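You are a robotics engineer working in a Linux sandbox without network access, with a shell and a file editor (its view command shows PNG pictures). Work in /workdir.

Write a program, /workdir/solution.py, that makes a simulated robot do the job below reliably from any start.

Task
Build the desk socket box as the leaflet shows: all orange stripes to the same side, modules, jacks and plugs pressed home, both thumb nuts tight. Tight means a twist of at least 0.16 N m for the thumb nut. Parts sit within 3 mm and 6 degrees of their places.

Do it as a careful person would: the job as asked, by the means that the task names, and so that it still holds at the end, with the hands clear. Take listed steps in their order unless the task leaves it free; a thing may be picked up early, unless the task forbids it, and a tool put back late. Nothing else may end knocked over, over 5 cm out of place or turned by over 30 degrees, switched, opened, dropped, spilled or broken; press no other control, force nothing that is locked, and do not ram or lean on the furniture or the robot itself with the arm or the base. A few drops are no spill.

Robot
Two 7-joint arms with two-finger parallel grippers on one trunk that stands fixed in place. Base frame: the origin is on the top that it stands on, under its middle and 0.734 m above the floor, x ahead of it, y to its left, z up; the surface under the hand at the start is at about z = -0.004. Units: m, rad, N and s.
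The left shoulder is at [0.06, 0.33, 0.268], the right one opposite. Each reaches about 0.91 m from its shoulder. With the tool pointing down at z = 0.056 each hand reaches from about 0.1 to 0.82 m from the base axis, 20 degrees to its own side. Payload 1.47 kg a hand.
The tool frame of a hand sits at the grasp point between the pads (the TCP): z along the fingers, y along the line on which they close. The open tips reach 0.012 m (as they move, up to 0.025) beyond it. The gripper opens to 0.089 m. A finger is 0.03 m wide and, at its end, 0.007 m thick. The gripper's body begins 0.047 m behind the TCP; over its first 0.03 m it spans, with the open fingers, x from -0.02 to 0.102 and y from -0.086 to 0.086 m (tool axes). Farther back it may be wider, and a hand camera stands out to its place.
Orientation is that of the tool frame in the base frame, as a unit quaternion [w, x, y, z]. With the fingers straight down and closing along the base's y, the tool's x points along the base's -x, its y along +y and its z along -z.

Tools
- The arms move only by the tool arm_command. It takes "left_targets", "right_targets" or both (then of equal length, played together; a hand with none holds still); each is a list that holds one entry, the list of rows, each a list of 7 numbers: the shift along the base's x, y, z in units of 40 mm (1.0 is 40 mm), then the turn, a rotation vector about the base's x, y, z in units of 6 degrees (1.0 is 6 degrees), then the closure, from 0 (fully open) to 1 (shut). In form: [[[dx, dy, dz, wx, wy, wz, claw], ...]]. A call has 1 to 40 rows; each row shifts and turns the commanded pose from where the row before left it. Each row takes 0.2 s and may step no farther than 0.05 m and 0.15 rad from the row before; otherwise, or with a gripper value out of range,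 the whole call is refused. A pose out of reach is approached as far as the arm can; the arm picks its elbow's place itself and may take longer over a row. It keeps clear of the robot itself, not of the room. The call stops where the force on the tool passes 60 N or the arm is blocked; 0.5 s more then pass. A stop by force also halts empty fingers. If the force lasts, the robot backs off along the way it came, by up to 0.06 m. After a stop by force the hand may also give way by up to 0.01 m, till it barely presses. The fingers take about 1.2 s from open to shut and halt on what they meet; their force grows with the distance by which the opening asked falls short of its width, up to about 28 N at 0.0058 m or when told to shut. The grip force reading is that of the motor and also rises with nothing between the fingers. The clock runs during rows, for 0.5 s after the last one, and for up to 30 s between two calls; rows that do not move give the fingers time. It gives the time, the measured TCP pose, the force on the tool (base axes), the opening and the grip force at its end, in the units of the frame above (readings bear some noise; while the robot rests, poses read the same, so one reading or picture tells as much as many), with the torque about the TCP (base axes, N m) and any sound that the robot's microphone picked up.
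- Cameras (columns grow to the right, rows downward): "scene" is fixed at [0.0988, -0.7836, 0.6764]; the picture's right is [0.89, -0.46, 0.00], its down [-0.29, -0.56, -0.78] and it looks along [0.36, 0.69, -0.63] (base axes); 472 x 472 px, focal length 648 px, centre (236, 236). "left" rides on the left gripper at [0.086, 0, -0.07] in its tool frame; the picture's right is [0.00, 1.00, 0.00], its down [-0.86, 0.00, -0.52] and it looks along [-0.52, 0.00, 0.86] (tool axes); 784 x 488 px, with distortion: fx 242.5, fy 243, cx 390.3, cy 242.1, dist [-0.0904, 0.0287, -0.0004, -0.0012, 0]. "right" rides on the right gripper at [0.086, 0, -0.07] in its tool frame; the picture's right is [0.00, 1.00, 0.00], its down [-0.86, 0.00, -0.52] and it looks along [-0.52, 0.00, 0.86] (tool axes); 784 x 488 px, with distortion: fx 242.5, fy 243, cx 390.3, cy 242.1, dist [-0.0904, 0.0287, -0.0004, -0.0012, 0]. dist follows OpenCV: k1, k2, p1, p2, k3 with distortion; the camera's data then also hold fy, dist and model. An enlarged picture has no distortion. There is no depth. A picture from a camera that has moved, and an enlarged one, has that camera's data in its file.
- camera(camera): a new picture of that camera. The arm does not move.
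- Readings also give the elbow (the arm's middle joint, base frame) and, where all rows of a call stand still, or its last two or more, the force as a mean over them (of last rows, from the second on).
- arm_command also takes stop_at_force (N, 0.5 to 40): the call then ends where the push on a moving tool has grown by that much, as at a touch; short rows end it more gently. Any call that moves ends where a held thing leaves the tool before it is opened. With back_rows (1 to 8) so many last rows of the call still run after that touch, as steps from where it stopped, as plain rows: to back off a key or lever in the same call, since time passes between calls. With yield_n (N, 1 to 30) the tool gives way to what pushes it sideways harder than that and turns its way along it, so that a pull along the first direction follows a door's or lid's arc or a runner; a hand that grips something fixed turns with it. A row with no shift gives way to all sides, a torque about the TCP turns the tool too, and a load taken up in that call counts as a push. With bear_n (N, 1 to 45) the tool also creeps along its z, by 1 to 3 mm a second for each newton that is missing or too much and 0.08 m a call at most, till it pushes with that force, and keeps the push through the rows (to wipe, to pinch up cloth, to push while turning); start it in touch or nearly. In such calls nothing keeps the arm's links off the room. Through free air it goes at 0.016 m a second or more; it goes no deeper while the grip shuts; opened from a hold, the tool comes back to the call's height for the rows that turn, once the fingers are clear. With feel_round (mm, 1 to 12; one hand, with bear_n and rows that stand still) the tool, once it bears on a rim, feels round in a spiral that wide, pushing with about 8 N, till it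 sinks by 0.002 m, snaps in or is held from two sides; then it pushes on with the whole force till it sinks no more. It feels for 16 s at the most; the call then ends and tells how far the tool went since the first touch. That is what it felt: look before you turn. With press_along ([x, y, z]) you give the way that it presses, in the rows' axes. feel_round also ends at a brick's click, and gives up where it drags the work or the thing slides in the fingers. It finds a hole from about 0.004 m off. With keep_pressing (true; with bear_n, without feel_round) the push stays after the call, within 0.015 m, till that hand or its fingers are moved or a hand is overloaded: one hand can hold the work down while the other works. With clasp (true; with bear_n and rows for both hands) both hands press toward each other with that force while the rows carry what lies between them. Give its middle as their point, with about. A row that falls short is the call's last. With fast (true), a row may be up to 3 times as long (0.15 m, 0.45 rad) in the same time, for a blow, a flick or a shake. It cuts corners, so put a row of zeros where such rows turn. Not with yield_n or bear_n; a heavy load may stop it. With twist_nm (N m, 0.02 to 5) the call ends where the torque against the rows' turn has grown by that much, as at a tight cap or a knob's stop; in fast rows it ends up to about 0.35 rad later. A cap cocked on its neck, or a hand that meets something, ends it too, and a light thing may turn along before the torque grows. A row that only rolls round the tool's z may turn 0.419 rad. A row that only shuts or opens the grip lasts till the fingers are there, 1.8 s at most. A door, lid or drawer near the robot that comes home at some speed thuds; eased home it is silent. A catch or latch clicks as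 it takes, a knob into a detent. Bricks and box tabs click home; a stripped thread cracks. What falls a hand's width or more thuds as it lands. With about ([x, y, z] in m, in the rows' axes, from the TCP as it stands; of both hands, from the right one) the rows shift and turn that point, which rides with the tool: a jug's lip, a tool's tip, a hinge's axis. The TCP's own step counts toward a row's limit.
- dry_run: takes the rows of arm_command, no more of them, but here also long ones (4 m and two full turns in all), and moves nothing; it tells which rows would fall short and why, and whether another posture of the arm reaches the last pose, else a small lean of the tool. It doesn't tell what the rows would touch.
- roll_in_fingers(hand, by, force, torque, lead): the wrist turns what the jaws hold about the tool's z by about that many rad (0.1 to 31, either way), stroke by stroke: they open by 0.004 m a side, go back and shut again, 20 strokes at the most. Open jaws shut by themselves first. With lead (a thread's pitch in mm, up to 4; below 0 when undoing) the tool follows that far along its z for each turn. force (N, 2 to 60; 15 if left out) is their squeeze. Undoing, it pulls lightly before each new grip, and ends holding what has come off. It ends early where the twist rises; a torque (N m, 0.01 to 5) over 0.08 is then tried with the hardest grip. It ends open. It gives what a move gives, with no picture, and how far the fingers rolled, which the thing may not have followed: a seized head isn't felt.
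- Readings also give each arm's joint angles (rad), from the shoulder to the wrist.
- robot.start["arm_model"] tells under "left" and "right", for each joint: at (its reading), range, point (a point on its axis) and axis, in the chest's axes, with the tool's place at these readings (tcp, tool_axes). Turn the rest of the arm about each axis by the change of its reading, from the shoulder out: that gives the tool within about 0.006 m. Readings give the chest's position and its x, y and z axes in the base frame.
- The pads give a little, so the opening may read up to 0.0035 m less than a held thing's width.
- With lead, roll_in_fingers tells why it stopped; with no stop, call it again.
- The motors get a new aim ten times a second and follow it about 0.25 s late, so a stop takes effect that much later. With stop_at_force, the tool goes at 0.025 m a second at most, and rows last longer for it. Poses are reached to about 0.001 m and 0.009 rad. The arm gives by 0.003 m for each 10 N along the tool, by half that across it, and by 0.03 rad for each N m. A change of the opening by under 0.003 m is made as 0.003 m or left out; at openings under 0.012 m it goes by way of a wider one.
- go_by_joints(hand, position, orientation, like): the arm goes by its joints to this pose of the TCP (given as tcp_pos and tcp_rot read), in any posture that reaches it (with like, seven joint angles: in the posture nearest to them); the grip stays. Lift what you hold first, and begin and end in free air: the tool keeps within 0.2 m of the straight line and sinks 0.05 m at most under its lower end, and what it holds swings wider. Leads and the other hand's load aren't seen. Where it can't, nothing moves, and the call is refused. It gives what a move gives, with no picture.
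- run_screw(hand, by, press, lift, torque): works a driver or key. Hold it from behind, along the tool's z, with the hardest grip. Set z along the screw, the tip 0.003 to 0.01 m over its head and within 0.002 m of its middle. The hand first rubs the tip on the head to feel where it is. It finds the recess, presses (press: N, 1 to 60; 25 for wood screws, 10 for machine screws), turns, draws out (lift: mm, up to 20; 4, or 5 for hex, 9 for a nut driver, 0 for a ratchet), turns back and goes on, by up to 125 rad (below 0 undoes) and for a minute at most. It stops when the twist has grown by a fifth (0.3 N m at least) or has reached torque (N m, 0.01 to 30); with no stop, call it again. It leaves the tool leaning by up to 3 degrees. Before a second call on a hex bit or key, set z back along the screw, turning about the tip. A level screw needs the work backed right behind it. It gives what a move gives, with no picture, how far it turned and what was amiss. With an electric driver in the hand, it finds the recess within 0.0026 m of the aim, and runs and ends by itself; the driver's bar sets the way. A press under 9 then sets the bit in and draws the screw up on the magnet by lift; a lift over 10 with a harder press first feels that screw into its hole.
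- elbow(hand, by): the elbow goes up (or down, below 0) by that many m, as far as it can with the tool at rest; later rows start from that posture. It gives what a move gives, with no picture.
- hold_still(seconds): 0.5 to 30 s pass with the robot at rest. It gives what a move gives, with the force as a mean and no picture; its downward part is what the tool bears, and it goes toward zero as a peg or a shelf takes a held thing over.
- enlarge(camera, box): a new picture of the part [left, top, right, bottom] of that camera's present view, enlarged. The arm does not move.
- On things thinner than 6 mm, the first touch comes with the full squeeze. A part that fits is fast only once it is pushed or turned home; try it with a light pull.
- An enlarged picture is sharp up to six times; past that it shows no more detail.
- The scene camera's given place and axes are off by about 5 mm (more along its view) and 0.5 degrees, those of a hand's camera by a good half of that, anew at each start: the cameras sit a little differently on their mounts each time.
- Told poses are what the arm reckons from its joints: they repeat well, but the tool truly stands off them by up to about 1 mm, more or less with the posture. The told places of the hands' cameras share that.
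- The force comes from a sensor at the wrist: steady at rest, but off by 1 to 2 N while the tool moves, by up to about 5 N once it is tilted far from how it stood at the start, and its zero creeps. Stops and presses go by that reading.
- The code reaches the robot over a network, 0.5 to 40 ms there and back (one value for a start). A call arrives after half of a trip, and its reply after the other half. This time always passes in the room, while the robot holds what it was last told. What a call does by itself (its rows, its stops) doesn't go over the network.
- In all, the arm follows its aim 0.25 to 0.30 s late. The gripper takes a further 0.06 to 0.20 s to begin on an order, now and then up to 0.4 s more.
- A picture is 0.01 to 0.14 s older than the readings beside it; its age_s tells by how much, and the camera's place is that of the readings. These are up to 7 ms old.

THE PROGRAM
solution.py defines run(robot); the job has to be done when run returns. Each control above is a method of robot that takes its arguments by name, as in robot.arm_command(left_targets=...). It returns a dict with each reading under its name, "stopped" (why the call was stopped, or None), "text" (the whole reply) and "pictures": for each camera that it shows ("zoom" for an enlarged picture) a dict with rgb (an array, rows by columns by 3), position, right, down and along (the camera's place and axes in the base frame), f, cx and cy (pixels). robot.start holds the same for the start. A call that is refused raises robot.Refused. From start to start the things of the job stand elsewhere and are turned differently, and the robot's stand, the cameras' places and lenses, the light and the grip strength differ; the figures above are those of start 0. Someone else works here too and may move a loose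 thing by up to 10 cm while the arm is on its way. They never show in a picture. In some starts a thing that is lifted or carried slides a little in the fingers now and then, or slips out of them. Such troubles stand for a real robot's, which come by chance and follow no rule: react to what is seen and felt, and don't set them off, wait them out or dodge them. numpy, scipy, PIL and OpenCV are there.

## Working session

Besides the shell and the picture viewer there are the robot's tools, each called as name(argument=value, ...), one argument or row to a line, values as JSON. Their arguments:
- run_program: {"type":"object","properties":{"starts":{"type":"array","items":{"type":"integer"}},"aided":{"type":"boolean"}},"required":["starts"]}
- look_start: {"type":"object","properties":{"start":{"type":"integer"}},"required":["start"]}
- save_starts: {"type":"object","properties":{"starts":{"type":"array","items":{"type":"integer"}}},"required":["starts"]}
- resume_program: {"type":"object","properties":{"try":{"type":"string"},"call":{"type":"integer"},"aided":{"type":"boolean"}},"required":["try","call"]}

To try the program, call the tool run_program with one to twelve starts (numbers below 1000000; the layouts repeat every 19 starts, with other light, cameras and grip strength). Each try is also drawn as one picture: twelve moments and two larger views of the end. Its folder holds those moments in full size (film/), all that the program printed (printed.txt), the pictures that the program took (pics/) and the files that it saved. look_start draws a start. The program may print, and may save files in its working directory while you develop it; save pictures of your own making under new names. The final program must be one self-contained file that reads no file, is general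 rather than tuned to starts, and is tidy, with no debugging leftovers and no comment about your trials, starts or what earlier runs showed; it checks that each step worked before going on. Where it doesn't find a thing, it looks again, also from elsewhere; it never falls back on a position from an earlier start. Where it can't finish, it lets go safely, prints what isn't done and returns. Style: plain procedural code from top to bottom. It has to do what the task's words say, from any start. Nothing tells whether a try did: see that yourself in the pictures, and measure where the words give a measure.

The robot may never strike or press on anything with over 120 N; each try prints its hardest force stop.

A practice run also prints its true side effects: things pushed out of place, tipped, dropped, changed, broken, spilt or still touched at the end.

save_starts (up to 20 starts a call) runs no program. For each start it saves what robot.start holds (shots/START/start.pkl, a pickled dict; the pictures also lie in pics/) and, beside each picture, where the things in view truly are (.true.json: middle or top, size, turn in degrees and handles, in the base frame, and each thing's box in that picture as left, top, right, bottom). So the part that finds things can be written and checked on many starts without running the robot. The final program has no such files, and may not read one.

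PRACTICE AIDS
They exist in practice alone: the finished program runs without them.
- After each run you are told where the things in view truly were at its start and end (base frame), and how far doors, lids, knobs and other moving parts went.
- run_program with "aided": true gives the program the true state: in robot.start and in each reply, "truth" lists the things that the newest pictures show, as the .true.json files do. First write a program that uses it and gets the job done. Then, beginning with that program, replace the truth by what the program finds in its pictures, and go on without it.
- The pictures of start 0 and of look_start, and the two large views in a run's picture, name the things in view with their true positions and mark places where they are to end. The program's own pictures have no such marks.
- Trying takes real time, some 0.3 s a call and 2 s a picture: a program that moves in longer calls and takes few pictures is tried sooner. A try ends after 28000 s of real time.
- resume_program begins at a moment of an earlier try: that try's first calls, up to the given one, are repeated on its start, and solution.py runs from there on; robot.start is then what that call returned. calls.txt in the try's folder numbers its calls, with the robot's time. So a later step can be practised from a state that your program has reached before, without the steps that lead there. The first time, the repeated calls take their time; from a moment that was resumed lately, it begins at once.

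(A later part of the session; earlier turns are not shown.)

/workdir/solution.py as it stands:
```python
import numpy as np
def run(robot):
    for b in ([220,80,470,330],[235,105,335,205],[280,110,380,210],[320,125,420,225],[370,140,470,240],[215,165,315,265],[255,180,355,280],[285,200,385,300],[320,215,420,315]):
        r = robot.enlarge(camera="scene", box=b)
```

View /workdir/runs/003_start0/film.png

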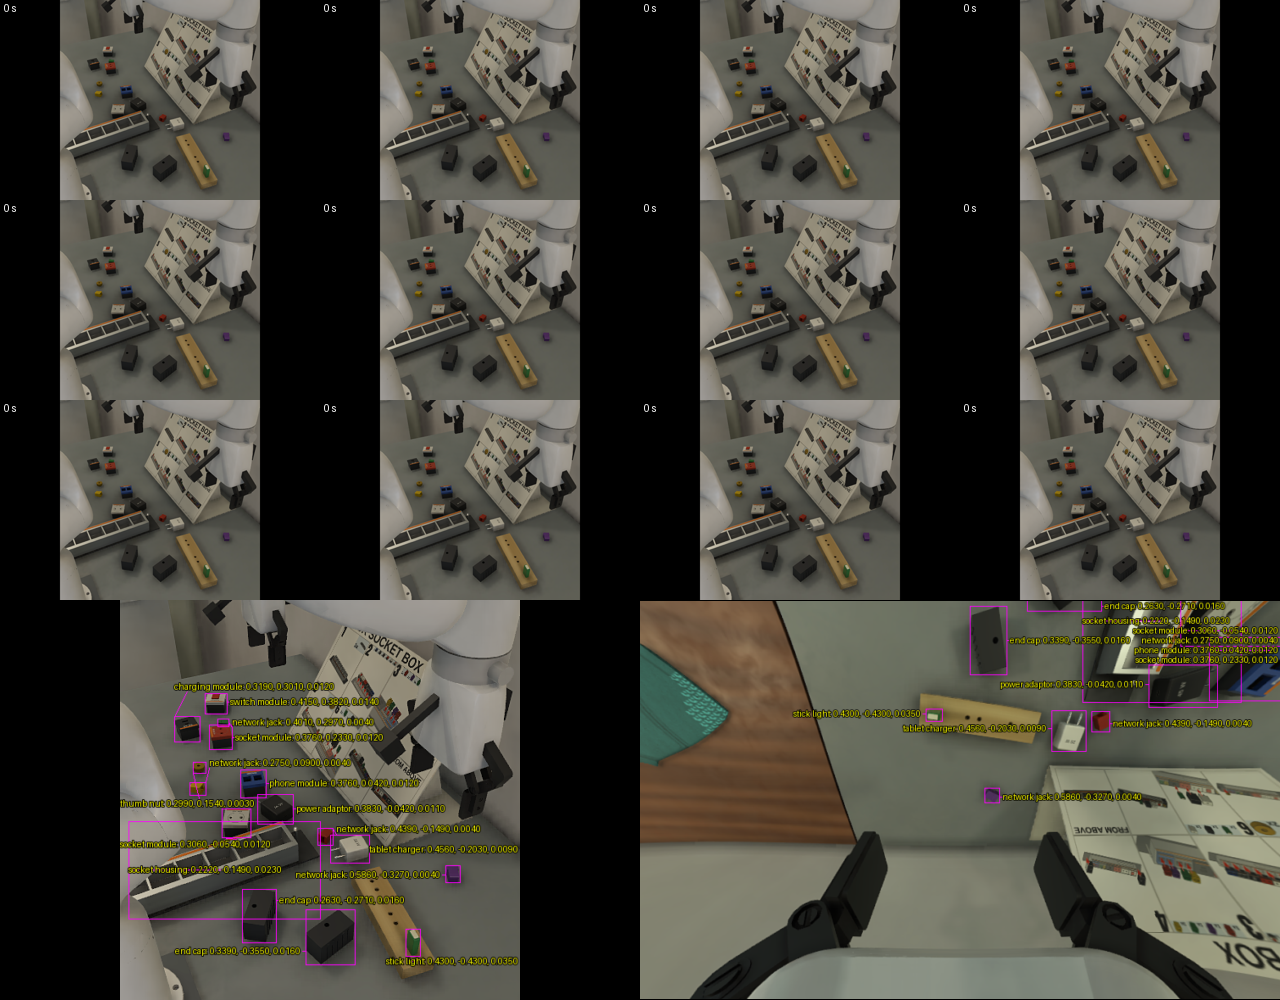

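```bash
cd /workdir; cat > dev/tile.py <<'E'
import sys, cv2, numpy as np
out=sys.argv[1]; n=int(sys.argv[2]); sc=float(sys.argv[3]); fs=sys.argv[4:]
ims=[cv2.imread(f) for f in fs]
h=max(i.shape[0] for i in ims); w=max(i.shape[1] for i in ims)
t=[]
for f,i in zip(fs,ims):
    c=np.zeros((h,w,3),np.uint8); c[:i.shape[0],:i.shape[1]]=i
    c=cv2.resize(c,None,fx=sc,fy=sc,interpolation=cv2.INTER_AREA if sc<1 else cv2.INTER_CUBIC)
    cv2.putText(c,f.split('/')[-1][:-4],(3,14),0,0.45,(0,255,255),1); t.append(c)
while len(t)%n: t.append(np.zeros_like(t[0]))
cv2.imwrite(out,np.vstack([np.hstack(t[i:i+n]) for i in range(0,len(t),n)]))
E
python3 dev/tile.py v/a.png 3 1 runs/004_start12/pics/00[1-9]_zoom.png
```

```text
(no output)
```

View /workdir/v/a.png

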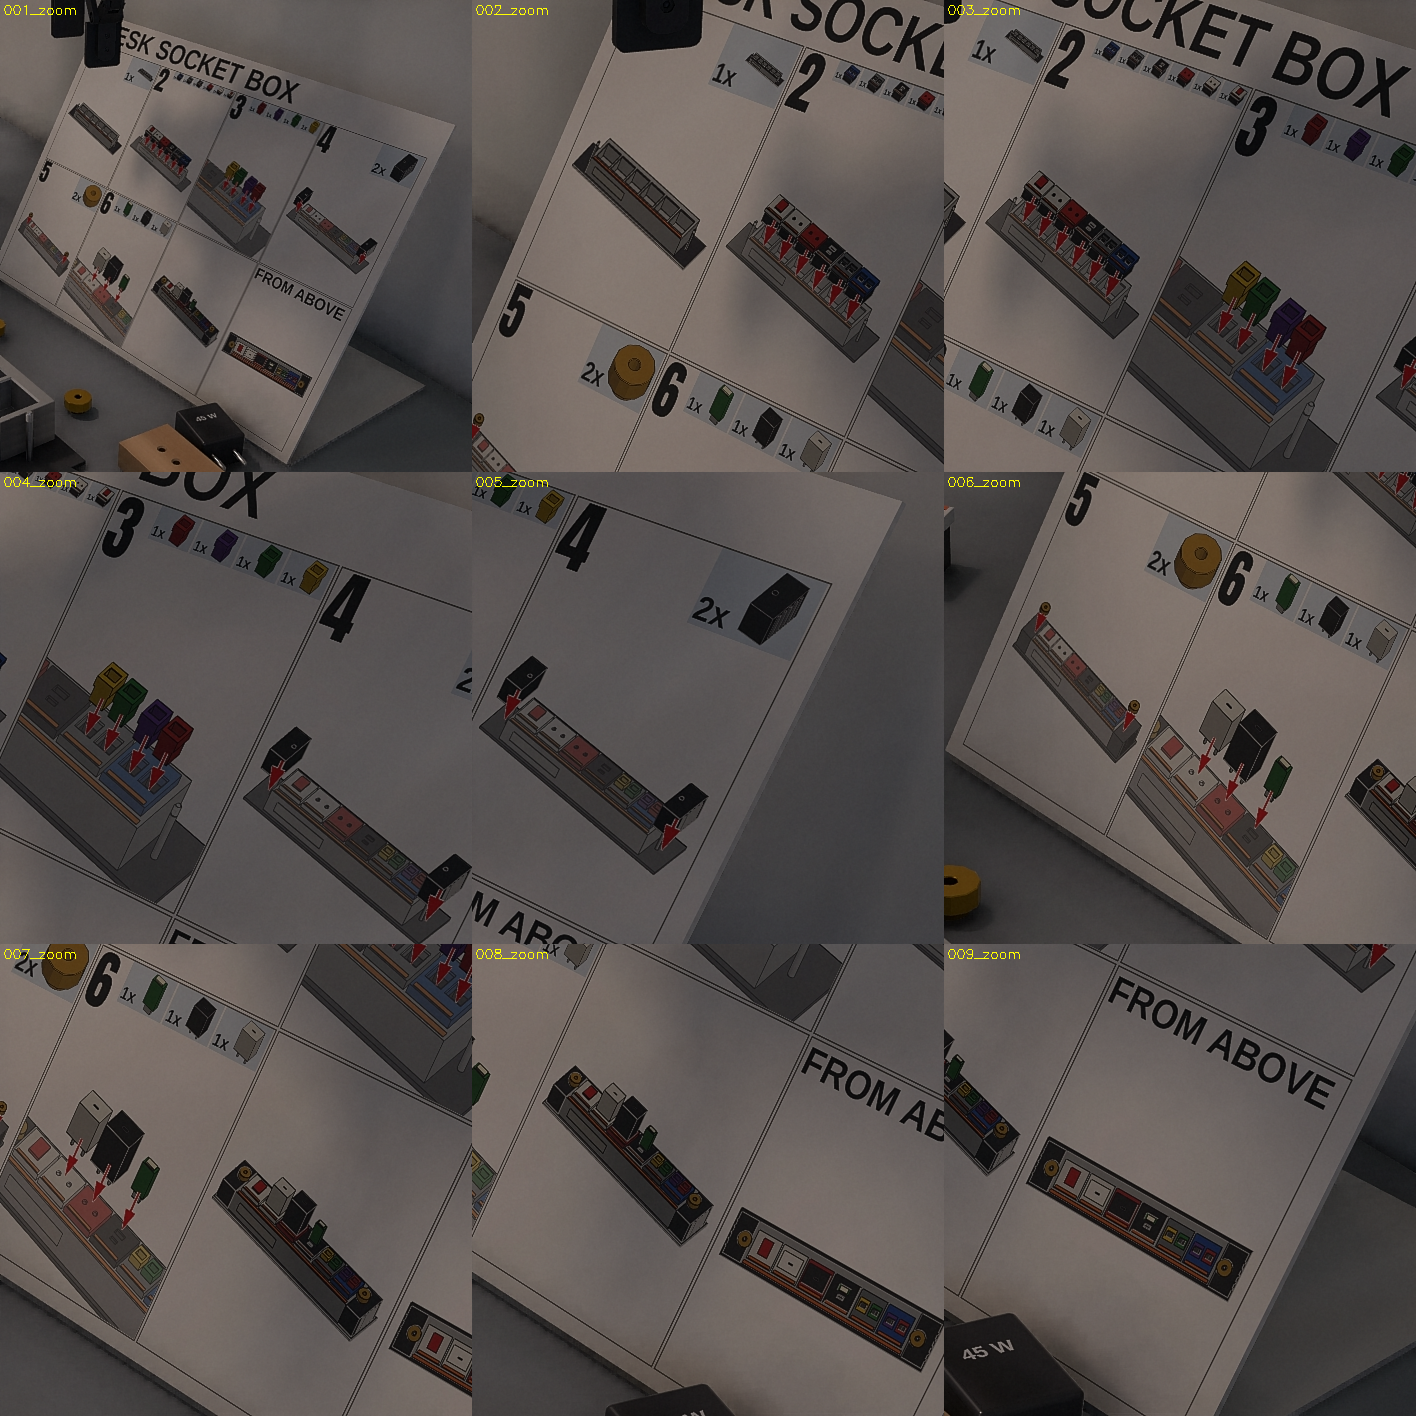

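```bash
cd /workdir; cat > dev/tr.py <<'E'
import json, numpy as np, collections
al=collections.defaultdict(list)
for s in range(19):
    seen={}
    for c in ('scene','left','right'):
        for t in json.load(open(f'shots/{s}/pics/000_{c}.true.json'))['things']:
            seen[(t['name'],tuple(t['centre']))]=t
    cnt=collections.Counter(k[0] for k in seen)
    h=[t for t in seen.values() if t['name']=='socket housing']
    print(s,len(seen),'housing',[(t['centre'],t['yaw']) for t in h], 'light',[(t['centre'],t['yaw']) for t in seen.values() if t['name']=='stick light'])
    for t in seen.values(): al[t['name']].append((s,t))
for n,l in al.items():
    c=np.array([t['centre'] for s,t in l])
    print(n,len(l),'x',c[:,0].min(),c[:,0].max(),'y',c[:,1].min(),c[:,1].max(),'tilts',collections.Counter(t['tilt'] for s,t in l),'sizes',set(tuple(t['size']) for s,t in l), set(k for s,t in l for k in t))
import matplotlib
matplotlib.use('Agg')
import matplotlib.pyplot as plt
plt.figure(figsize=(12,7))
for n,l in al.items():
    c=np.array([t['centre'] for s,t in l]); plt.plot(-c[:,1],c[:,0],'o' if 'module' in n else 'x' if 'jack' in n else 's',label=n,ms=4)
for s,t in al['socket housing']:
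    a=np.radians(t['yaw']); d=np.array([np.cos(a),np.sin(a)])*.186; c=np.array(t['centre'][:2]); P=np.array([c-d,c+d]); plt.plot(-P[:,1],P[:,0],'k',lw=.5); plt.text(-P[1,1],P[1,0],str(s))
plt.plot([-.33,.33],[.06,.06],'ko',ms=30,alpha=.3)
plt.legend(fontsize=7); plt.axis('equal'); plt.grid(); plt.savefig('v/a.png')
E
python3 dev/tr.py
```

```text
0 16 housing [([0.222, -0.149, 0.023], -180.0)] light [([0.43, -0.43, 0.035], -98.0)]
1 16 housing [([0.335, -0.025, 0.026], -101.0)] light [([0.384, -0.334, 0.038], -92.0)]
2 16 housing [([0.328, -0.137, 0.018], -91.0)] light [([0.503, -0.487, 0.03], -66.0)]
3 16 housing [([0.325, 0.111, 0.021], -103.0)] light [([0.347, -0.208, 0.033], -106.0)]
4 16 housing [([0.362, 0.027, 0.025], -100.0)] light [([0.405, -0.364, 0.037], -102.0)]
5 16 housing [([0.283, -0.27, 0.023], -104.0)] light [([0.318, -0.57, 0.035], -114.0)]
6 16 housing [([0.296, -0.101, 0.02], 83.0)] light [([0.394, -0.423, 0.032], -100.0)]
7 16 housing [([0.265, -0.114, 0.019], -96.0)] light [([0.322, -0.494, 0.031], -105.0)]
8 16 housing [([0.305, -0.117, 0.025], -79.0)] light [([0.493, -0.488, 0.036], -80.0)]
9 16 housing [([0.279, -0.079, 0.02], -89.0)] light [([0.403, -0.433, 0.031], -99.0)]
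10 16 housing [([0.34, -0.217, 0.022], 89.0)] light [([0.439, -0.569, 0.034], -92.0)]
11 16 housing [([0.305, -0.181, 0.025], 94.0)] light [([0.439, -0.534, 0.037], -85.0)]
12 16 housing [([0.285, -0.006, 0.025], -73.0)] light [([0.467, -0.333, 0.037], -76.0)]
13 16 housing [([0.321, -0.001, 0.023], -85.0)] light [([0.463, -0.36, 0.035], -80.0)]
14 16 housing [([0.191, -0.153, 0.02], -99.0)] light [([0.405, -0.523, 0.032], -83.0)]
15 16 housing [([0.354, -0.03, 0.021], 102.0)] light [([0.489, -0.381, 0.033], -83.0)]
16 16 housing [([0.315, -0.078, 0.026], -75.0)] light [([0.493, -0.405, 0.038], -77.0)]
17 16 housing [([0.299, 0.056, 0.019], -102.0)] light [([0.315, -0.302, 0.03], -104.0)]
18 16 housing [([0.357, -0.16, 0.022], -87.0)] light [([0.501, -0.466, 0.033], -83.0)]
socket housing 19 x 0.191 0.362 y -0.27 0.111 tilts Counter({0: 19}) sizes {(0.372, 0.076, 0.054)} {'yaw', 'name', 'foot_top_z', 'centre', 'box', 'tilt', 'size'}
end cap 38 x 0.086 0.642 y -0.698 0.187 tilts Counter({0: 38}) sizes {(0.035, 0.066, 0.04)} {'yaw', 'name', 'foot_top_z', 'centre', 'box', 'tilt', 'size'}
switch module 19 x 0.128 0.583 y -0.023 0.688 tilts Counter({0: 19}) sizes {(0.045, 0.045, 0.035)} {'yaw', 'name', 'foot_top_z', 'centre', 'box', 'tilt', 'size'}
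socket module 38 x 0.096 0.651 y -0.214 0.517 tilts Counter({0: 38}) sizes {(0.045, 0.045, 0.032)} {'yaw', 'name', 'foot_top_z', 'centre', 'box', 'tilt', 'size'}
charging module 19 x 0.103 0.567 y -0.096 0.492 tilts Counter({0: 19}) sizes {(0.045, 0.045, 0.032)} {'yaw', 'name', 'foot_top_z', 'centre', 'box', 'tilt', 'size'}
phone module 18 x 0.085 0.472 y -0.017 0.489 tilts Counter({0: 18}) sizes {(0.045, 0.045, 0.032)} {'yaw', 'name', 'foot_top_z', 'centre', 'box', 'tilt', 'size'}
network jack 75 x 0.125 0.597 y -0.482 0.465 tilts Counter({85: 75}) sizes {(0.017, 0.019, 0.024)} {'yaw', 'name', 'foot_top_z', 'centre', 'box', 'tilt', 'size'}
tablet charger 19 x 0.089 0.662 y -0.536 0.013 tilts Counter({90: 19}) sizes {(0.036, 0.026, 0.061)} {'yaw', 'name', 'foot_top_z', 'centre', 'box', 'tilt', 'size'}
power adaptor 19 x 0.065 0.483 y -0.654 -0.042 tilts Counter({90: 18, 87: 1}) sizes {(0.04, 0.03, 0.069)} {'yaw', 'name', 'foot_top_z', 'centre', 'box', 'tilt', 'size'}
stick light 19 x 0.315 0.503 y -0.57 -0.208 tilts Counter({0: 19}) sizes {(0.02, 0.01, 0.048)} {'yaw', 'name', 'foot_top_z', 'centre', 'box', 'tilt', 'size'}
thumb nut 3 x 0.195 0.299 y -0.296 0.154 tilts Counter({0: 3}) sizes {(0.025, 0.024, 0.014)} {'yaw', 'name', 'foot_top_z', 'centre', 'box', 'tilt', 'size'}
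data module 18 x 0.159 0.629 y 0.003 0.613 tilts Counter({0: 18}) sizes {(0.045, 0.045, 0.032)} {'yaw', 'name', 'foot_top_z', 'centre', 'box', 'tilt', 'size'}Traceback (most recent call last):
  File "/workdir/dev/tr.py", line 15, in <module>
    import matplotlib
ModuleNotFoundError: No module named 'matplotlib'
```

```bash
cd /workdir; python3 - <<'E'
import json, numpy as np, collections, cv2
col={'end cap':(0,0,0),'network jack':(200,0,200),'tablet charger':(150,150,150),'power adaptor':(0,0,140),'stick light':(0,160,0),'thumb nut':(0,160,220)}
tiles=[]
S=270
def P(x,y): return (int(230-y*S),int(215-x*S))
for s in range(19):
    im=np.full((240,460,3),255,np.uint8)
    seen={}
    for c in ('scene','left','right'):
        for t in json.load(open(f'shots/{s}/pics/000_{c}.true.json'))['things']:
            seen[(t['name'],tuple(t['centre']))]=t
    for y in(-.33,.33): cv2.circle(im,P(.06,y),int(.063*S),(200,200,200),-1)
    cv2.circle(im,P(0,0),4,(0,0,0),-1)
    for t in seen.values():
        a=np.radians(t['yaw']); u=np.array([np.cos(a),np.sin(a)]); v=np.array([-u[1],u[0]]); c=np.array(t['centre'][:2])
        sx,sy,sz=t['size']
        if t['tilt']>45: sx,sy=sz,sx
        pts=np.array([P(*(c+u*i*sx/2+v*j*sy/2)) for i,j in((1,1),(1,-1),(-1,-1),(-1,1))])
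        cv2.polylines(im,[pts],True,col.get(t['name'],(255,0,0)),1)
    cv2.putText(im,str(s),(3,15),0,.5,(0,0,255),1); cv2.rectangle(im,(0,0),(459,239),(0,0,0),1)
    tiles.append(im)
tiles.append(tiles[0]*0)
cv2.imwrite('v/a.png',np.vstack([np.hstack(tiles[i:i+4]) for i in range(0,20,4)]))
E
pip list 2>/dev/null | head -40; free -g; which gcc g++
```

```text
               total        used        free      shared  buff/cache   available
Mem:               3           0           3           0           0           3
Swap:              0           0           0which: no gcc in (/usr/local/sbin:/usr/local/bin:/usr/sbin:/usr/bin:/sbin:/bin)
which: no g++ in (/usr/local/sbin:/usr/local/bin:/usr/sbin:/usr/bin:/sbin:/bin)
```

View /workdir/v/a.png

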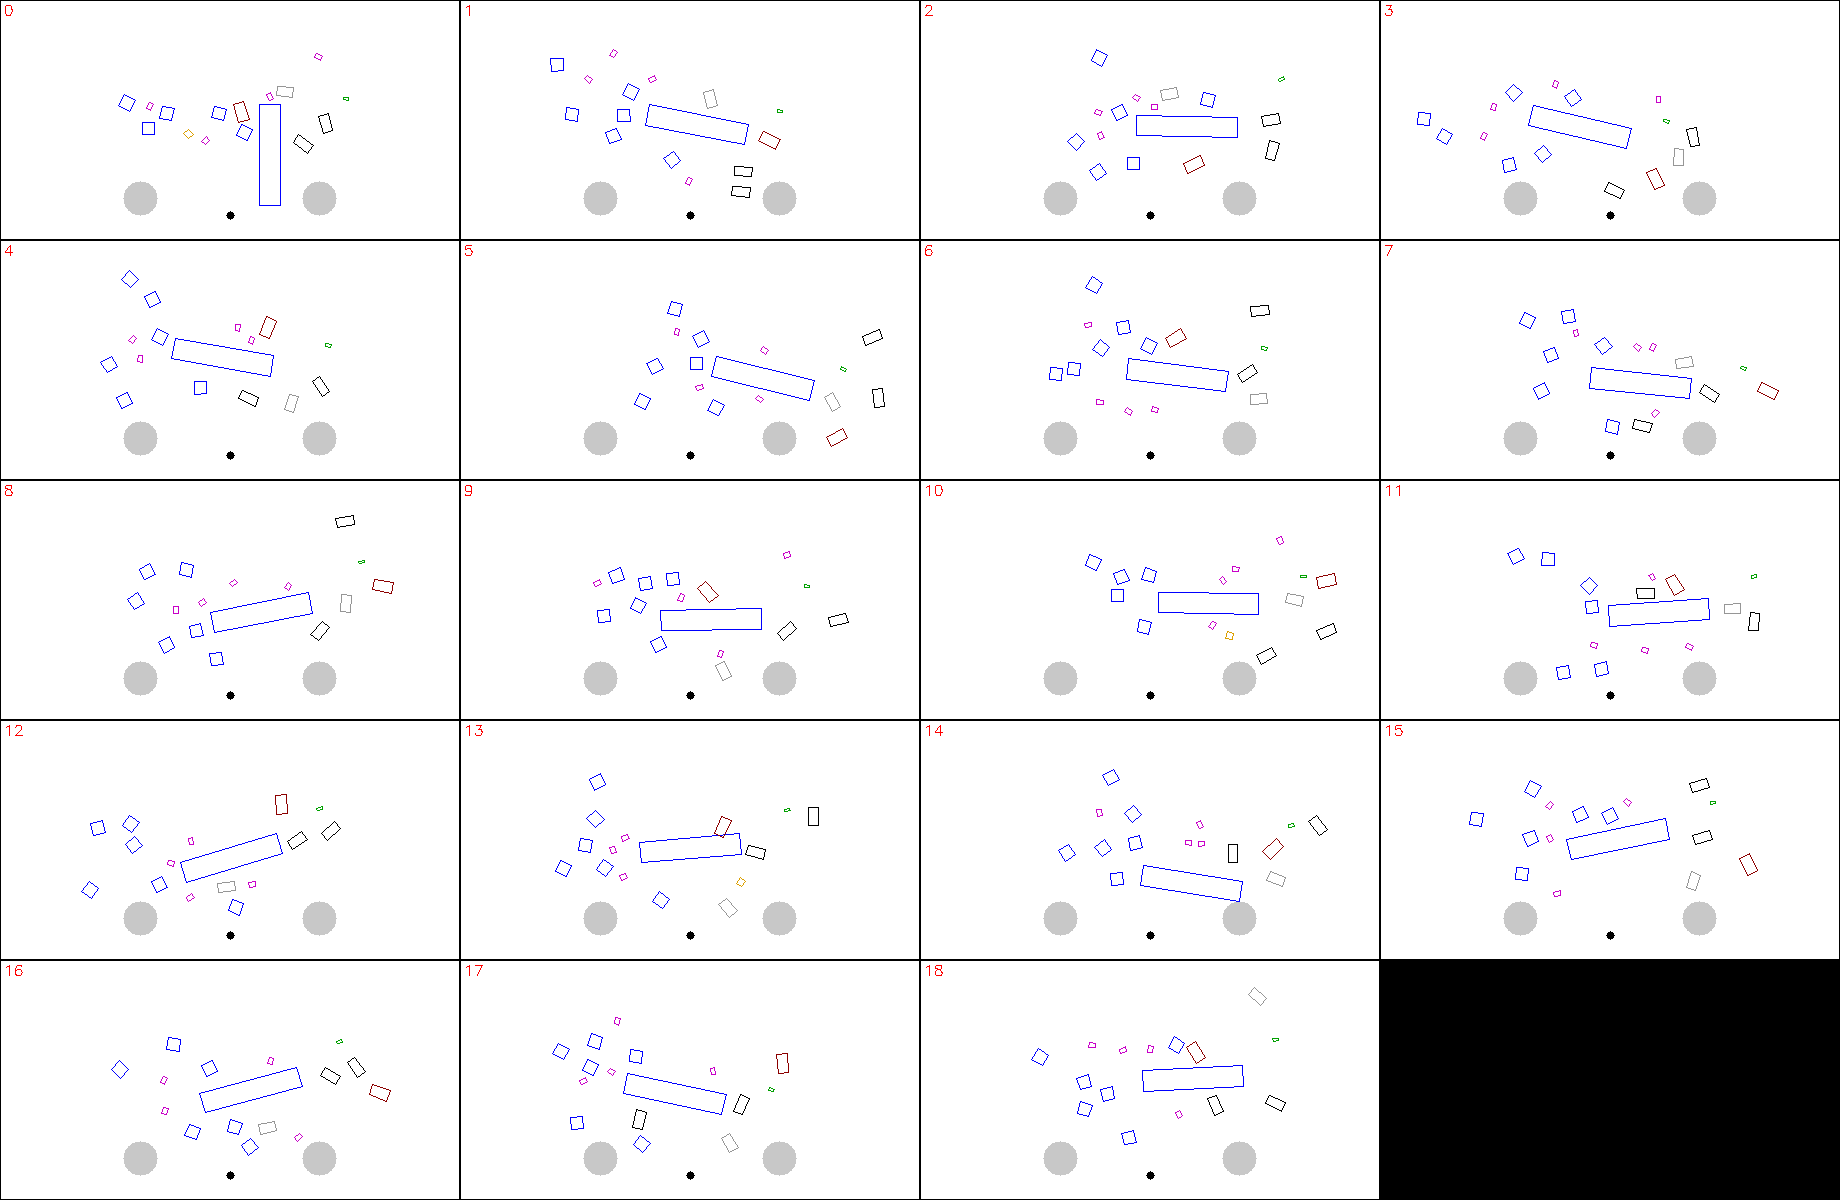

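```bash
cd /workdir; cat > dev/base0.py <<'E'
import numpy as np, cv2, pickle
from scipy.spatial.transform import Rotation as Rot
S = {}
def quat_R(q): return Rot.from_quat([q[1], q[2], q[3], q[0]]).as_matrix()
def R_quat(R):
    q = Rot.from_matrix(R).as_quat(); return [float(q[3]), float(q[0]), float(q[1]), float(q[2])]
def rv(v): return Rot.from_rotvec(v).as_matrix()
def Rz(a): return rv([0, 0, a])
DOWN = np.diag([-1., 1, -1])
def down(yaw, lean=0.0): return Rz(yaw) @ DOWN @ rv([0, lean, 0])
def note(r):
    for h in ("left", "right"):
        if h + "_tcp_pos" in r:
            S[h] = dict(p=np.array(r[h + "_tcp_pos"]), R=quat_R(r[h + "_tcp_rot"]), f=np.array(r[h + "_force"]), m=np.array(r[h + "_moment"]), w=r[h + "_gripper_width"], q=r[h + "_joint angles"], claw=S.get(h, {}).get("claw", 0.0), gf=r[h+"_grip_force"])
    if r.get("truth"): S["truth"] = r["truth"]
    S["last"] = r
    return r
def rows_to(h, p, R, claw=None, step=0.045, turn=0.14, extra=0):
    d = np.array(p) - S[h]["p"]; w = Rot.from_matrix(R @ S[h]["R"].T).as_rotvec()
    n = int(max(1, np.ceil(np.linalg.norm(d) / step), np.ceil(np.linalg.norm(w) / turn)))
    if claw is not None: S[h]["claw"] = claw
    c = float(S[h]["claw"])
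    return [[*map(float, d / n / 0.04), *map(float, w / n / np.radians(6)), c]] * n + [[0,0,0,0,0,0,c]] * extra
def cmd(h, rows, **k):
    return note(S["robot"].arm_command(**{h + "_targets": [rows]}, **k))
def move(h, p, R=None, claw=None, step=0.045, turn=0.14, extra=0, **k):
    rows = rows_to(h, p, S[h]["R"] if R is None else R, claw, step, turn, extra)
    for i in range(0, len(rows), 40): r = cmd(h, rows[i:i + 40], **k)
    return r
def grip(h, claw):
    S[h]["claw"] = claw
    return cmd(h, [[0, 0, 0, 0, 0, 0, float(claw)]])
CAM_P = np.array([0.086, 0, -0.07]); 
CAM_R = np.array([[0, 1, 0], [-0.8566, 0, -0.516], [-0.516, 0, 0.8566]]).T
def zoom(h, X, half):
    s = S[h]; c = (s["R"] @ CAM_R).T @ (np.array(X) - s["p"] - s["R"] @ CAM_P)
    u = cv2.projectPoints(c[None], np.zeros(3), np.zeros(3), np.array([[242.5, 0, 390.3], [0, 243, 242.1], [0, 0, 1]]), np.array([-0.0904, 0.0287, -0.0004, -0.0012, 0]))[0].ravel()
    hh = half / c[2] * 242.5; ww = hh * 784 / 488
    box = [max(0, u[0] - ww), max(0, u[1] - hh), min(784, u[0] + ww), min(488, u[1] + hh)]
    r = S["robot"].enlarge(camera=h, box=[int(round(b)) for b in box])
    if r.get("truth"): S["truth"] = r["truth"]
    return r["pictures"]["zoom"]
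def begin(robot):
    S["robot"] = robot; note(robot.start)
def show(h, t=""):
    s = S[h]; print(t, h, np.round(s["p"], 4), np.round(Rot.from_matrix(s["R"] @ DOWN.T).as_rotvec(degrees=True), 2), "f", s["f"], "m", s["m"], "w", s["w"], "gf", s["gf"], "q", s["q"], S["last"].get("stopped"), S["last"].get("time"))
E
cat dev/base0.py - > solution.py <<'E'
def run(robot):
    begin(robot)
    T = S["truth"]
    for t in T: print(t)
    r = move("right", [0.35, -0.55, 0.3]); print(r["text"]); print(r.keys(), r["pictures"].keys())
    for t in sorted(T, key=lambda t: -t["centre"][1]):
        c = np.array(t["centre"])
        if t["name"] == "socket housing": continue
        h = "left" if c[1] > -0.25 else "right"
        if h == "right" and S["left"]["p"][1] < 0.2: move("left", [0.3, 0.35, 0.3], down(0))
        move(h, [c[0], c[1], 0.12], down(np.pi / 2 * 0) ) if c[0] < 0.4 else move(h, [c[0] - 0.03, c[1], 0.12], down(0))
        show(h, t["name"])
        p = zoom(h, c, max(0.022, max(t["size"]) * 0.75))
E
```

```text
(no output)
```

run_program(
  starts=[2],
  aided=true,
)

```text
start 2: the program ran to its end; ended at 32 s after 32 calls; force stops 0; side effects: none; picture: runs/005_start2/film.png
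truly, at the start (base frame, m): socket housing middle [0.328, -0.137, 0.018], turned -91.0 degrees; end cap middle [0.352, -0.448, 0.011], turned 10.0 degrees; end cap middle [0.238, -0.452, 0.011], turned 74.0 degrees; switch module middle [0.582, 0.188, 0.009], turned 153.0 degrees; socket module middle [0.425, -0.214, 0.007], turned -104.0 degrees; socket module middle [0.38, 0.114, 0.007], turned 114.0 degrees; charging module middle [0.159, 0.193, 0.007], turned -56.0 degrees; data module middle [0.192, 0.06, 0.007], turned -180.0 degrees; phone module middle [0.271, 0.273, 0.007], turned -134.0 degrees; network jack middle [0.38, 0.191, 0.0], turned -111.0 degrees; network jack middle [0.294, 0.183, 0.0], turned -156.0 degrees; network jack middle [0.434, 0.05, 0.0], turned -127.0 degrees; network jack middle [0.399, -0.016, 0.0], turned -90.0 degrees; tablet charger middle [0.448, -0.073, 0.004], turned -80.0 degrees; power adaptor middle [0.187, -0.164, 0.006], turned 113.0 degrees; stick light middle [0.503, -0.487, 0.03], turned -66.0 degrees
truly, at the end (base frame, m): socket housing middle [0.328, -0.137, 0.018], turned -91.0 degrees; end cap middle [0.352, -0.448, 0.011], turned 10.0 degrees; end cap middle [0.238, -0.452, 0.011], turned 74.0 degrees; switch module middle [0.582, 0.188, 0.009], turned 153.0 degrees; socket module middle [0.425, -0.214, 0.007], turned -104.0 degrees; socket module middle [0.38, 0.114, 0.007], turned 114.0 degrees; charging module middle [0.159, 0.193, 0.007], turned -56.0 degrees; data module middle [0.192, 0.06, 0.007], turned -180.0 degrees; phone module middle [0.271, 0.273, 0.007], turned -134.0 degrees; network jack middle [0.38, 0.191, 0.0], turned -111.0 degrees; network jack middle [0.294, 0.183, 0.0], turned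 -156.0 degrees; network jack middle [0.434, 0.05, 0.0], turned -127.0 degrees; network jack middle [0.399, -0.016, 0.0], turned -90.0 degrees; tablet charger middle [0.448, -0.073, 0.004], turned -80.0 degrees; power adaptor middle [0.187, -0.164, 0.006], turned 113.0 degrees; stick light middle [0.503, -0.487, 0.03], turned -66.0 degrees
[0.1596 0.193  0.1197] [ 0.23 -0.34  0.  ] f [0.  0.3 0.3] m [-0.03  0.    0.  ] w 0.0888 gf 0.0 q [0.831, -1.201, 0.161, 3.15, 0.154, 1.19, -2.311] None 5.2
network jack left [0.3812 0.1914 0.1207] [0.   0.46 0.11] f [-0.2  0.1 -0.2] m [-0.01 -0.02  0.  ] w 0.0888 gf 0.1 q [0.552, -0.229, -0.147, 2.616, -0.044, 0.761, -2.7] None 7.0
switch module left [0.5512 0.1876 0.1195] [0. 0. 0.] f [-0.2 -0.3 -0.1] m [ 0.04 -0.03  0.  ] w 0.0888 gf 0.0 q [0.468, 0.272, -0.195, 2.032, 0.072, 0.843, -2.909] None 8.5
network jack left [0.2934 0.1827 0.1202] [ 0.   -0.23  0.  ] f [-0.2 -0.1  0. ] m [ 0.02 -0.03 -0.01] w 0.0888 gf 0.0 q [0.59, -0.525, -0.03, 2.861, -0.023, 0.805, -2.56] None 10.4
socket module left [0.3805 0.1135 0.12  ] [0.11 0.11 0.  ] f [-0.1  0.2 -0.3] m [-0.03 -0.01  0.  ] w 0.0888 gf 0.1 q [0.616, -0.106, -0.021, 2.498, -0.003, 0.752, -2.545] None 11.7
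data module left [0.1919 0.0609 0.1203] [ 0.   -0.11  0.  ] f [-0.1 -0.3  0. ] m [ 0.04 -0.02  0.  ] w 0.0888 gf 0.1 q [0.869, -0.433, 0.262, 2.782, 0.152, 0.785, -2.142] None 13.4
network jack left [0.4033 0.0487 0.1197] [0.   0.11 0.  ] f [-0.5  0.3  0. ] m [-0.05 -0.07  0.  ] w 0.0888 gf 0.0 q [0.639, 0.07, 0.047, 2.295, -0.005, 0.778, -2.452] None 15.7
network jack left [ 0.4    -0.0149  0.12  ] [0. 0. 0.] f [-0.2  0.1 -0.1] m [-0.01 -0.03  0.01] w 0.0888 gf 0.0 q [0.695, 0.188, 0.101, 2.14, -0.026, 0.813, -2.33] None 17.4
tablet charger left [ 0.4181 -0.0725  0.1195] [0.23 0.11 0.  ] f [-0.3  0.2 -0.1] m [-0.03 -0.03  0.  ] w 0.0888 gf 0.1 q [0.733, 0.354, 0.122, 1.909, -0.056, 0.885, -2.258] None 18.4
power adaptor left [ 0.1873 -0.1646  0.1207] [-0.46  0.    0.11] f [-0.1  0.1 -0.6] m [-0.01 -0.01  0.  ] w 0.0888 gf 0.0 q [1.019, 0.272, 0.316, 2.04, -0.11, 0.836, -1.742] None 20.9
socket module left [ 0.3939 -0.2148  0.1203] [ 0.   -0.23 -0.11] f [-0.2  0.  -0.1] m [-0.01 -0.03  0.  ] w 0.0888 gf 0.1 q [0.883, 0.686, 0.194, 1.391, -0.143, 1.075, -2.044] None 23.2
end cap right [ 0.3519 -0.4476  0.1199] [0.   0.11 0.  ] f [-0.1  0.  -0.1] m [ 0.   -0.01 -0.01] w 0.0888 gf 0.0 q [1.005, -1.319, -1.243, 2.623, -1.164, 1.51, -2.625] None 29.0
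end cap right [ 0.2384 -0.4518  0.1196] [ 0.   -0.34  0.  ] f [0.1 0.1 0.1] m [-0.01  0.03 -0.02] w 0.0888 gf 0.1 q [0.49, -1.576, -1.065, 2.925, -1.077, 1.677, -2.841] None 30.2
stick light right [ 0.4736 -0.4871  0.1205] [0.   0.34 0.11] f [-0.1  0.1 -0.3] m [-0.02 -0.02  0.  ] w 0.0888 gf 0.0 q [1.407, -1.23, -1.438, 2.189, -1.215, 1.484, -2.681] None 31.9
```

```bash
cd /workdir; sed -n 17,42p runs/005_start2/printed.txt | cut -c1-330; ls runs/005_start2/pics/*.png | tr '\n' ' ' | sed 's#runs/005_start2/pics/##g'; python3 dev/tile.py v/a.png 4 0.6 runs/005_start2/pics/*_zoom.png
```

```text
time: 1.8
left_tcp_pos: [0.3864, 0.0634, 0.3426]
left_tcp_rot: [0.0, 0.0, 1.0, 0.0]
left_force: [-0.1, 0.1, 0.2]
left_moment: [-0.02, -0.02, 0.0]
left_gripper_width: 0.0888
left_grip_force: 0.0
left_joint angles: [0.623, -0.194, 0.056, 1.918, 0.01, 1.417, -2.466]
left_elbow: [0.0542, 0.3309, 0.5659]
right_tcp_pos: [0.3487, -0.551, 0.2992]
right_tcp_rot: [0.0, 0.0, 1.0, 0.003]
right_force: [-0.3, -0.1, 0.1]
right_moment: [0.01, -0.05, -0.03]
right_gripper_width: 0.0888
right_grip_force: 0.0
right_joint angles: [1.002, -1.206, -0.932, 2.124, -0.894, 1.859, -2.932]
right_elbow: [-0.046, -0.5738, 0.402]
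right joints allow a turn about the tool's z of: [6.283, -0.524]
chest position: [-0.0, -0.0001, 0.2681]
chest axes: [[1.0, -0.0001, 0.0], [0.0001, 1.0, 0.0], [0.0, 0.0, 1.0]]
dict_keys(['stopped', 'text', 'time', 'left_tcp_pos', 'left_tcp_rot', 'left_force', 'left_moment', 'left_gripper_width', 'left_grip_force', 'left_joint angles', 'left_elbow', 'right_tcp_pos', 'right_tcp_rot', 'right_force', 'right_moment', 'right_gripper_width', 'right_grip_force', 'right_joint angles', 'right_elbow', "right joi
phone module left [0.2704 0.2735 0.12  ] [-0.23  0.   -0.11] f [-0.3 -0.1 -0.1] m [ 0.02 -0.04  0.  ] w 0.0888 gf 0.0 q [0.422, -0.843, -0.197, 3.025, -0.176, 0.958, -2.749] None 3.9
charging module left [0.1596 0.193  0.1197] [ 0.23 -0.34  0.  ] f [0.  0.3 0.3] m [-0.03  0.    0.  ] w 0.0888 gf 0.0 q [0.831, -1.201, 0.161, 3.15, 0.154, 1.19, -2.311] None 5.2
network jack left [0.3812 0.1914 0.1207] [0.   0.46 0.11] f [-0.2  0.1 -0.2] m [-0.01 -0.02  0.  ] w 0.0888 gf 0.1 q [0.552, -0.229, -0.147, 2.616, -0.044, 0.761, -2.7] None 7.0
switch module left [0.5512 0.1876 0.1195] [0. 0. 0.] f [-0.2 -0.3 -0.1] m [ 0.04 -0.03  0.  ] w 0.0888 gf 0.0 q [0.468, 0.272, -0.195, 2.032, 0.072, 0.843, -2.909] None 8.5
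network jack left [0.2934 0.1827 0.1202] [ 0.   -0.23  0.  ] f [-0.2 -0.1  0. ] m [ 0.02 -0.03 -0.01] w 0.0888 gf 0.0 q [0.59, -0.525, -0.03, 2.861, -0.023, 0.805, -2.56] None 10.4
000_left.png 000_right.png 000_scene.png 003_zoom.png 006_zoom.png 008_zoom.png 010_zoom.png 013_zoom.png 015_zoom.png 017_zoom.png 020_zoom.png 022_zoom.png 024_zoom.png 027_zoom.png 029_zoom.png 033_zoom.png 035_zoom.png 037_zoom.png 
```

View /workdir/v/a.png

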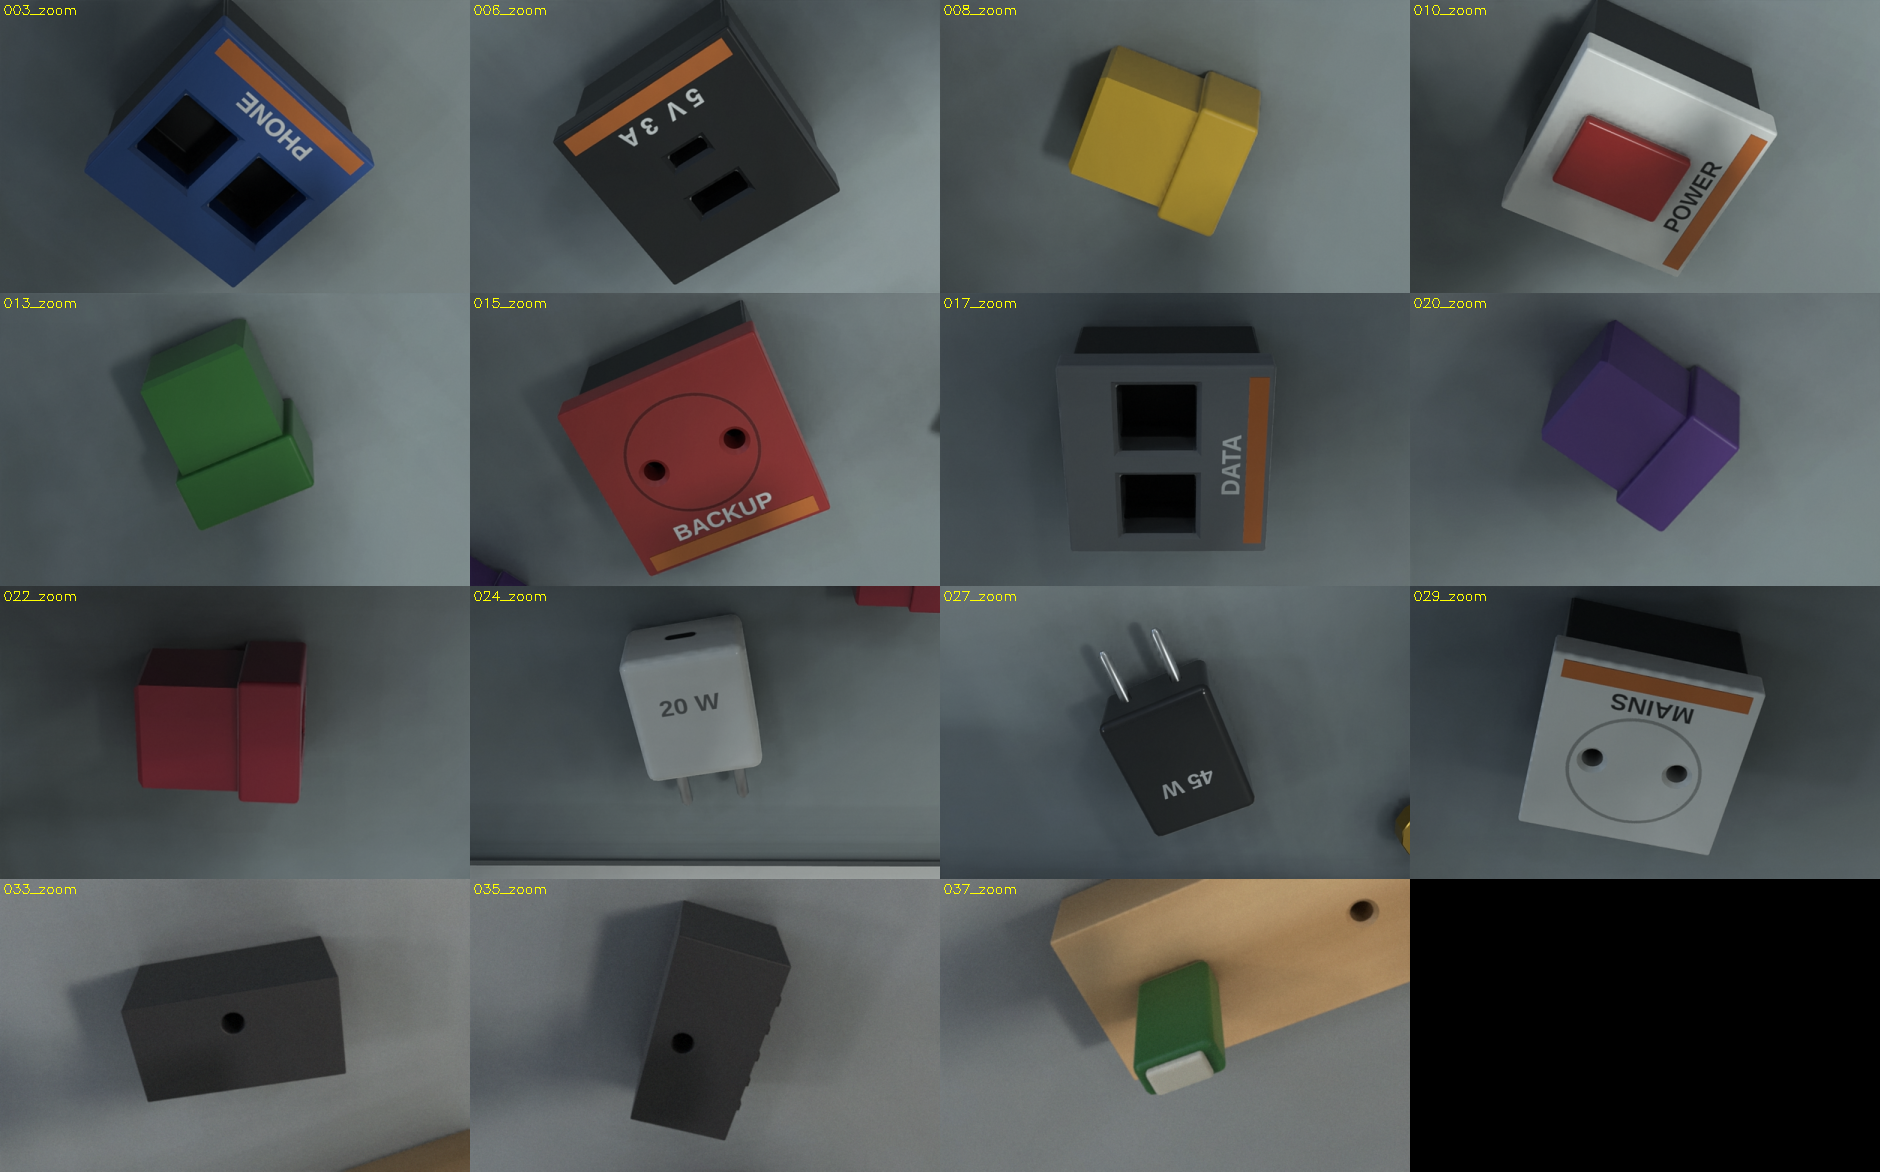

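```bash
cd /workdir; cat dev/base0.py - > solution.py <<'E'
def run(robot):
    begin(robot)
    move("right", [0.35, -0.55, 0.3])
    h = "left"
    move(h, [0.38, -0.1, 0.2], down(0, -0.6))
    robot.camera(camera=h)
    move(h, [0.34, -0.137, 0.2], down(0))
    robot.camera(camera=h)
    zoom(h, [0.328, -0.137, 0.04], 0.13)
    move(h, [0.36, 0.0, 0.13], down(0))
    zoom(h, [0.33, 0.0, 0.03], 0.05)
    move(h, [0.36, -0.28, 0.13], down(0))
    zoom(h, [0.325, -0.28, 0.03], 0.05)
    move(h, [0.25, -0.29, 0.07], down(0))
    zoom(h, [0.325, -0.29, 0.02], 0.045)
    move(h, [0.25, -0.29, 0.15], down(0))
    move(h, [0.23, -0.04, 0.10], down(0))
    robot.camera(camera=h)
E
```

```text
(no output)
```

run_program(
  starts=[2],
)

```text
start 2: the program ran to its end; ended at 15 s after 15 calls; force stops 0; side effects: none; picture: runs/006_start2/film.png
truly, at the start (base frame, m): socket housing middle [0.328, -0.137, 0.018], turned -91.0 degrees; end cap middle [0.352, -0.448, 0.011], turned 10.0 degrees; end cap middle [0.238, -0.452, 0.011], turned 74.0 degrees; switch module middle [0.582, 0.188, 0.009], turned 153.0 degrees; socket module middle [0.425, -0.214, 0.007], turned -104.0 degrees; socket module middle [0.38, 0.114, 0.007], turned 114.0 degrees; charging module middle [0.159, 0.193, 0.007], turned -56.0 degrees; data module middle [0.192, 0.06, 0.007], turned -180.0 degrees; phone module middle [0.271, 0.273, 0.007], turned -134.0 degrees; network jack middle [0.38, 0.191, 0.0], turned -111.0 degrees; network jack middle [0.294, 0.183, 0.0], turned -156.0 degrees; network jack middle [0.434, 0.05, 0.0], turned -127.0 degrees; network jack middle [0.399, -0.016, 0.0], turned -90.0 degrees; tablet charger middle [0.448, -0.073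, 0.004], turned -80.0 degrees; power adaptor middle [0.187, -0.164, 0.006], turned 113.0 degrees; stick light middle [0.503, -0.487, 0.03], turned -66.0 degrees
truly, at the end (base frame, m): socket housing middle [0.328, -0.137, 0.018], turned -91.0 degrees; end cap middle [0.352, -0.448, 0.011], turned 10.0 degrees; end cap middle [0.238, -0.452, 0.011], turned 74.0 degrees; switch module middle [0.582, 0.188, 0.009], turned 153.0 degrees; socket module middle [0.425, -0.214, 0.007], turned -104.0 degrees; socket module middle [0.38, 0.114, 0.007], turned 114.0 degrees; charging module middle [0.159, 0.193, 0.007], turned -56.0 degrees; data module middle [0.192, 0.06, 0.007], turned -180.0 degrees; phone module middle [0.271, 0.273, 0.007], turned -134.0 degrees; network jack middle [0.38, 0.191, 0.0], turned -111.0 degrees; network jack middle [0.294, 0.183, 0.0], turned -156.0 degrees; network jack middle [0.434, 0.05, 0.0], turned -127.0 degrees; network jack middle [0.399, -0.016, 0.0], turned -90.0 degrees; tablet charger middle [0.448, -0.073, 0.004], turned -80.0 degrees; power adaptor middle [0.187, -0.164, 0.006], turned 113.0 degrees; stick light middle [0.503, -0.487, 0.03], turned -66.0 degrees
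```

```bash
cd /workdir; cat > dev/last.sh <<'E'
ls -d /workdir/runs/*/ | tail -${1:-1}
E
R=$(bash dev/last.sh); python3 dev/tile.py v/a.png 2 1 $(ls $R/pics/*.png | grep -v 000_)
```

```text
(no output)
```

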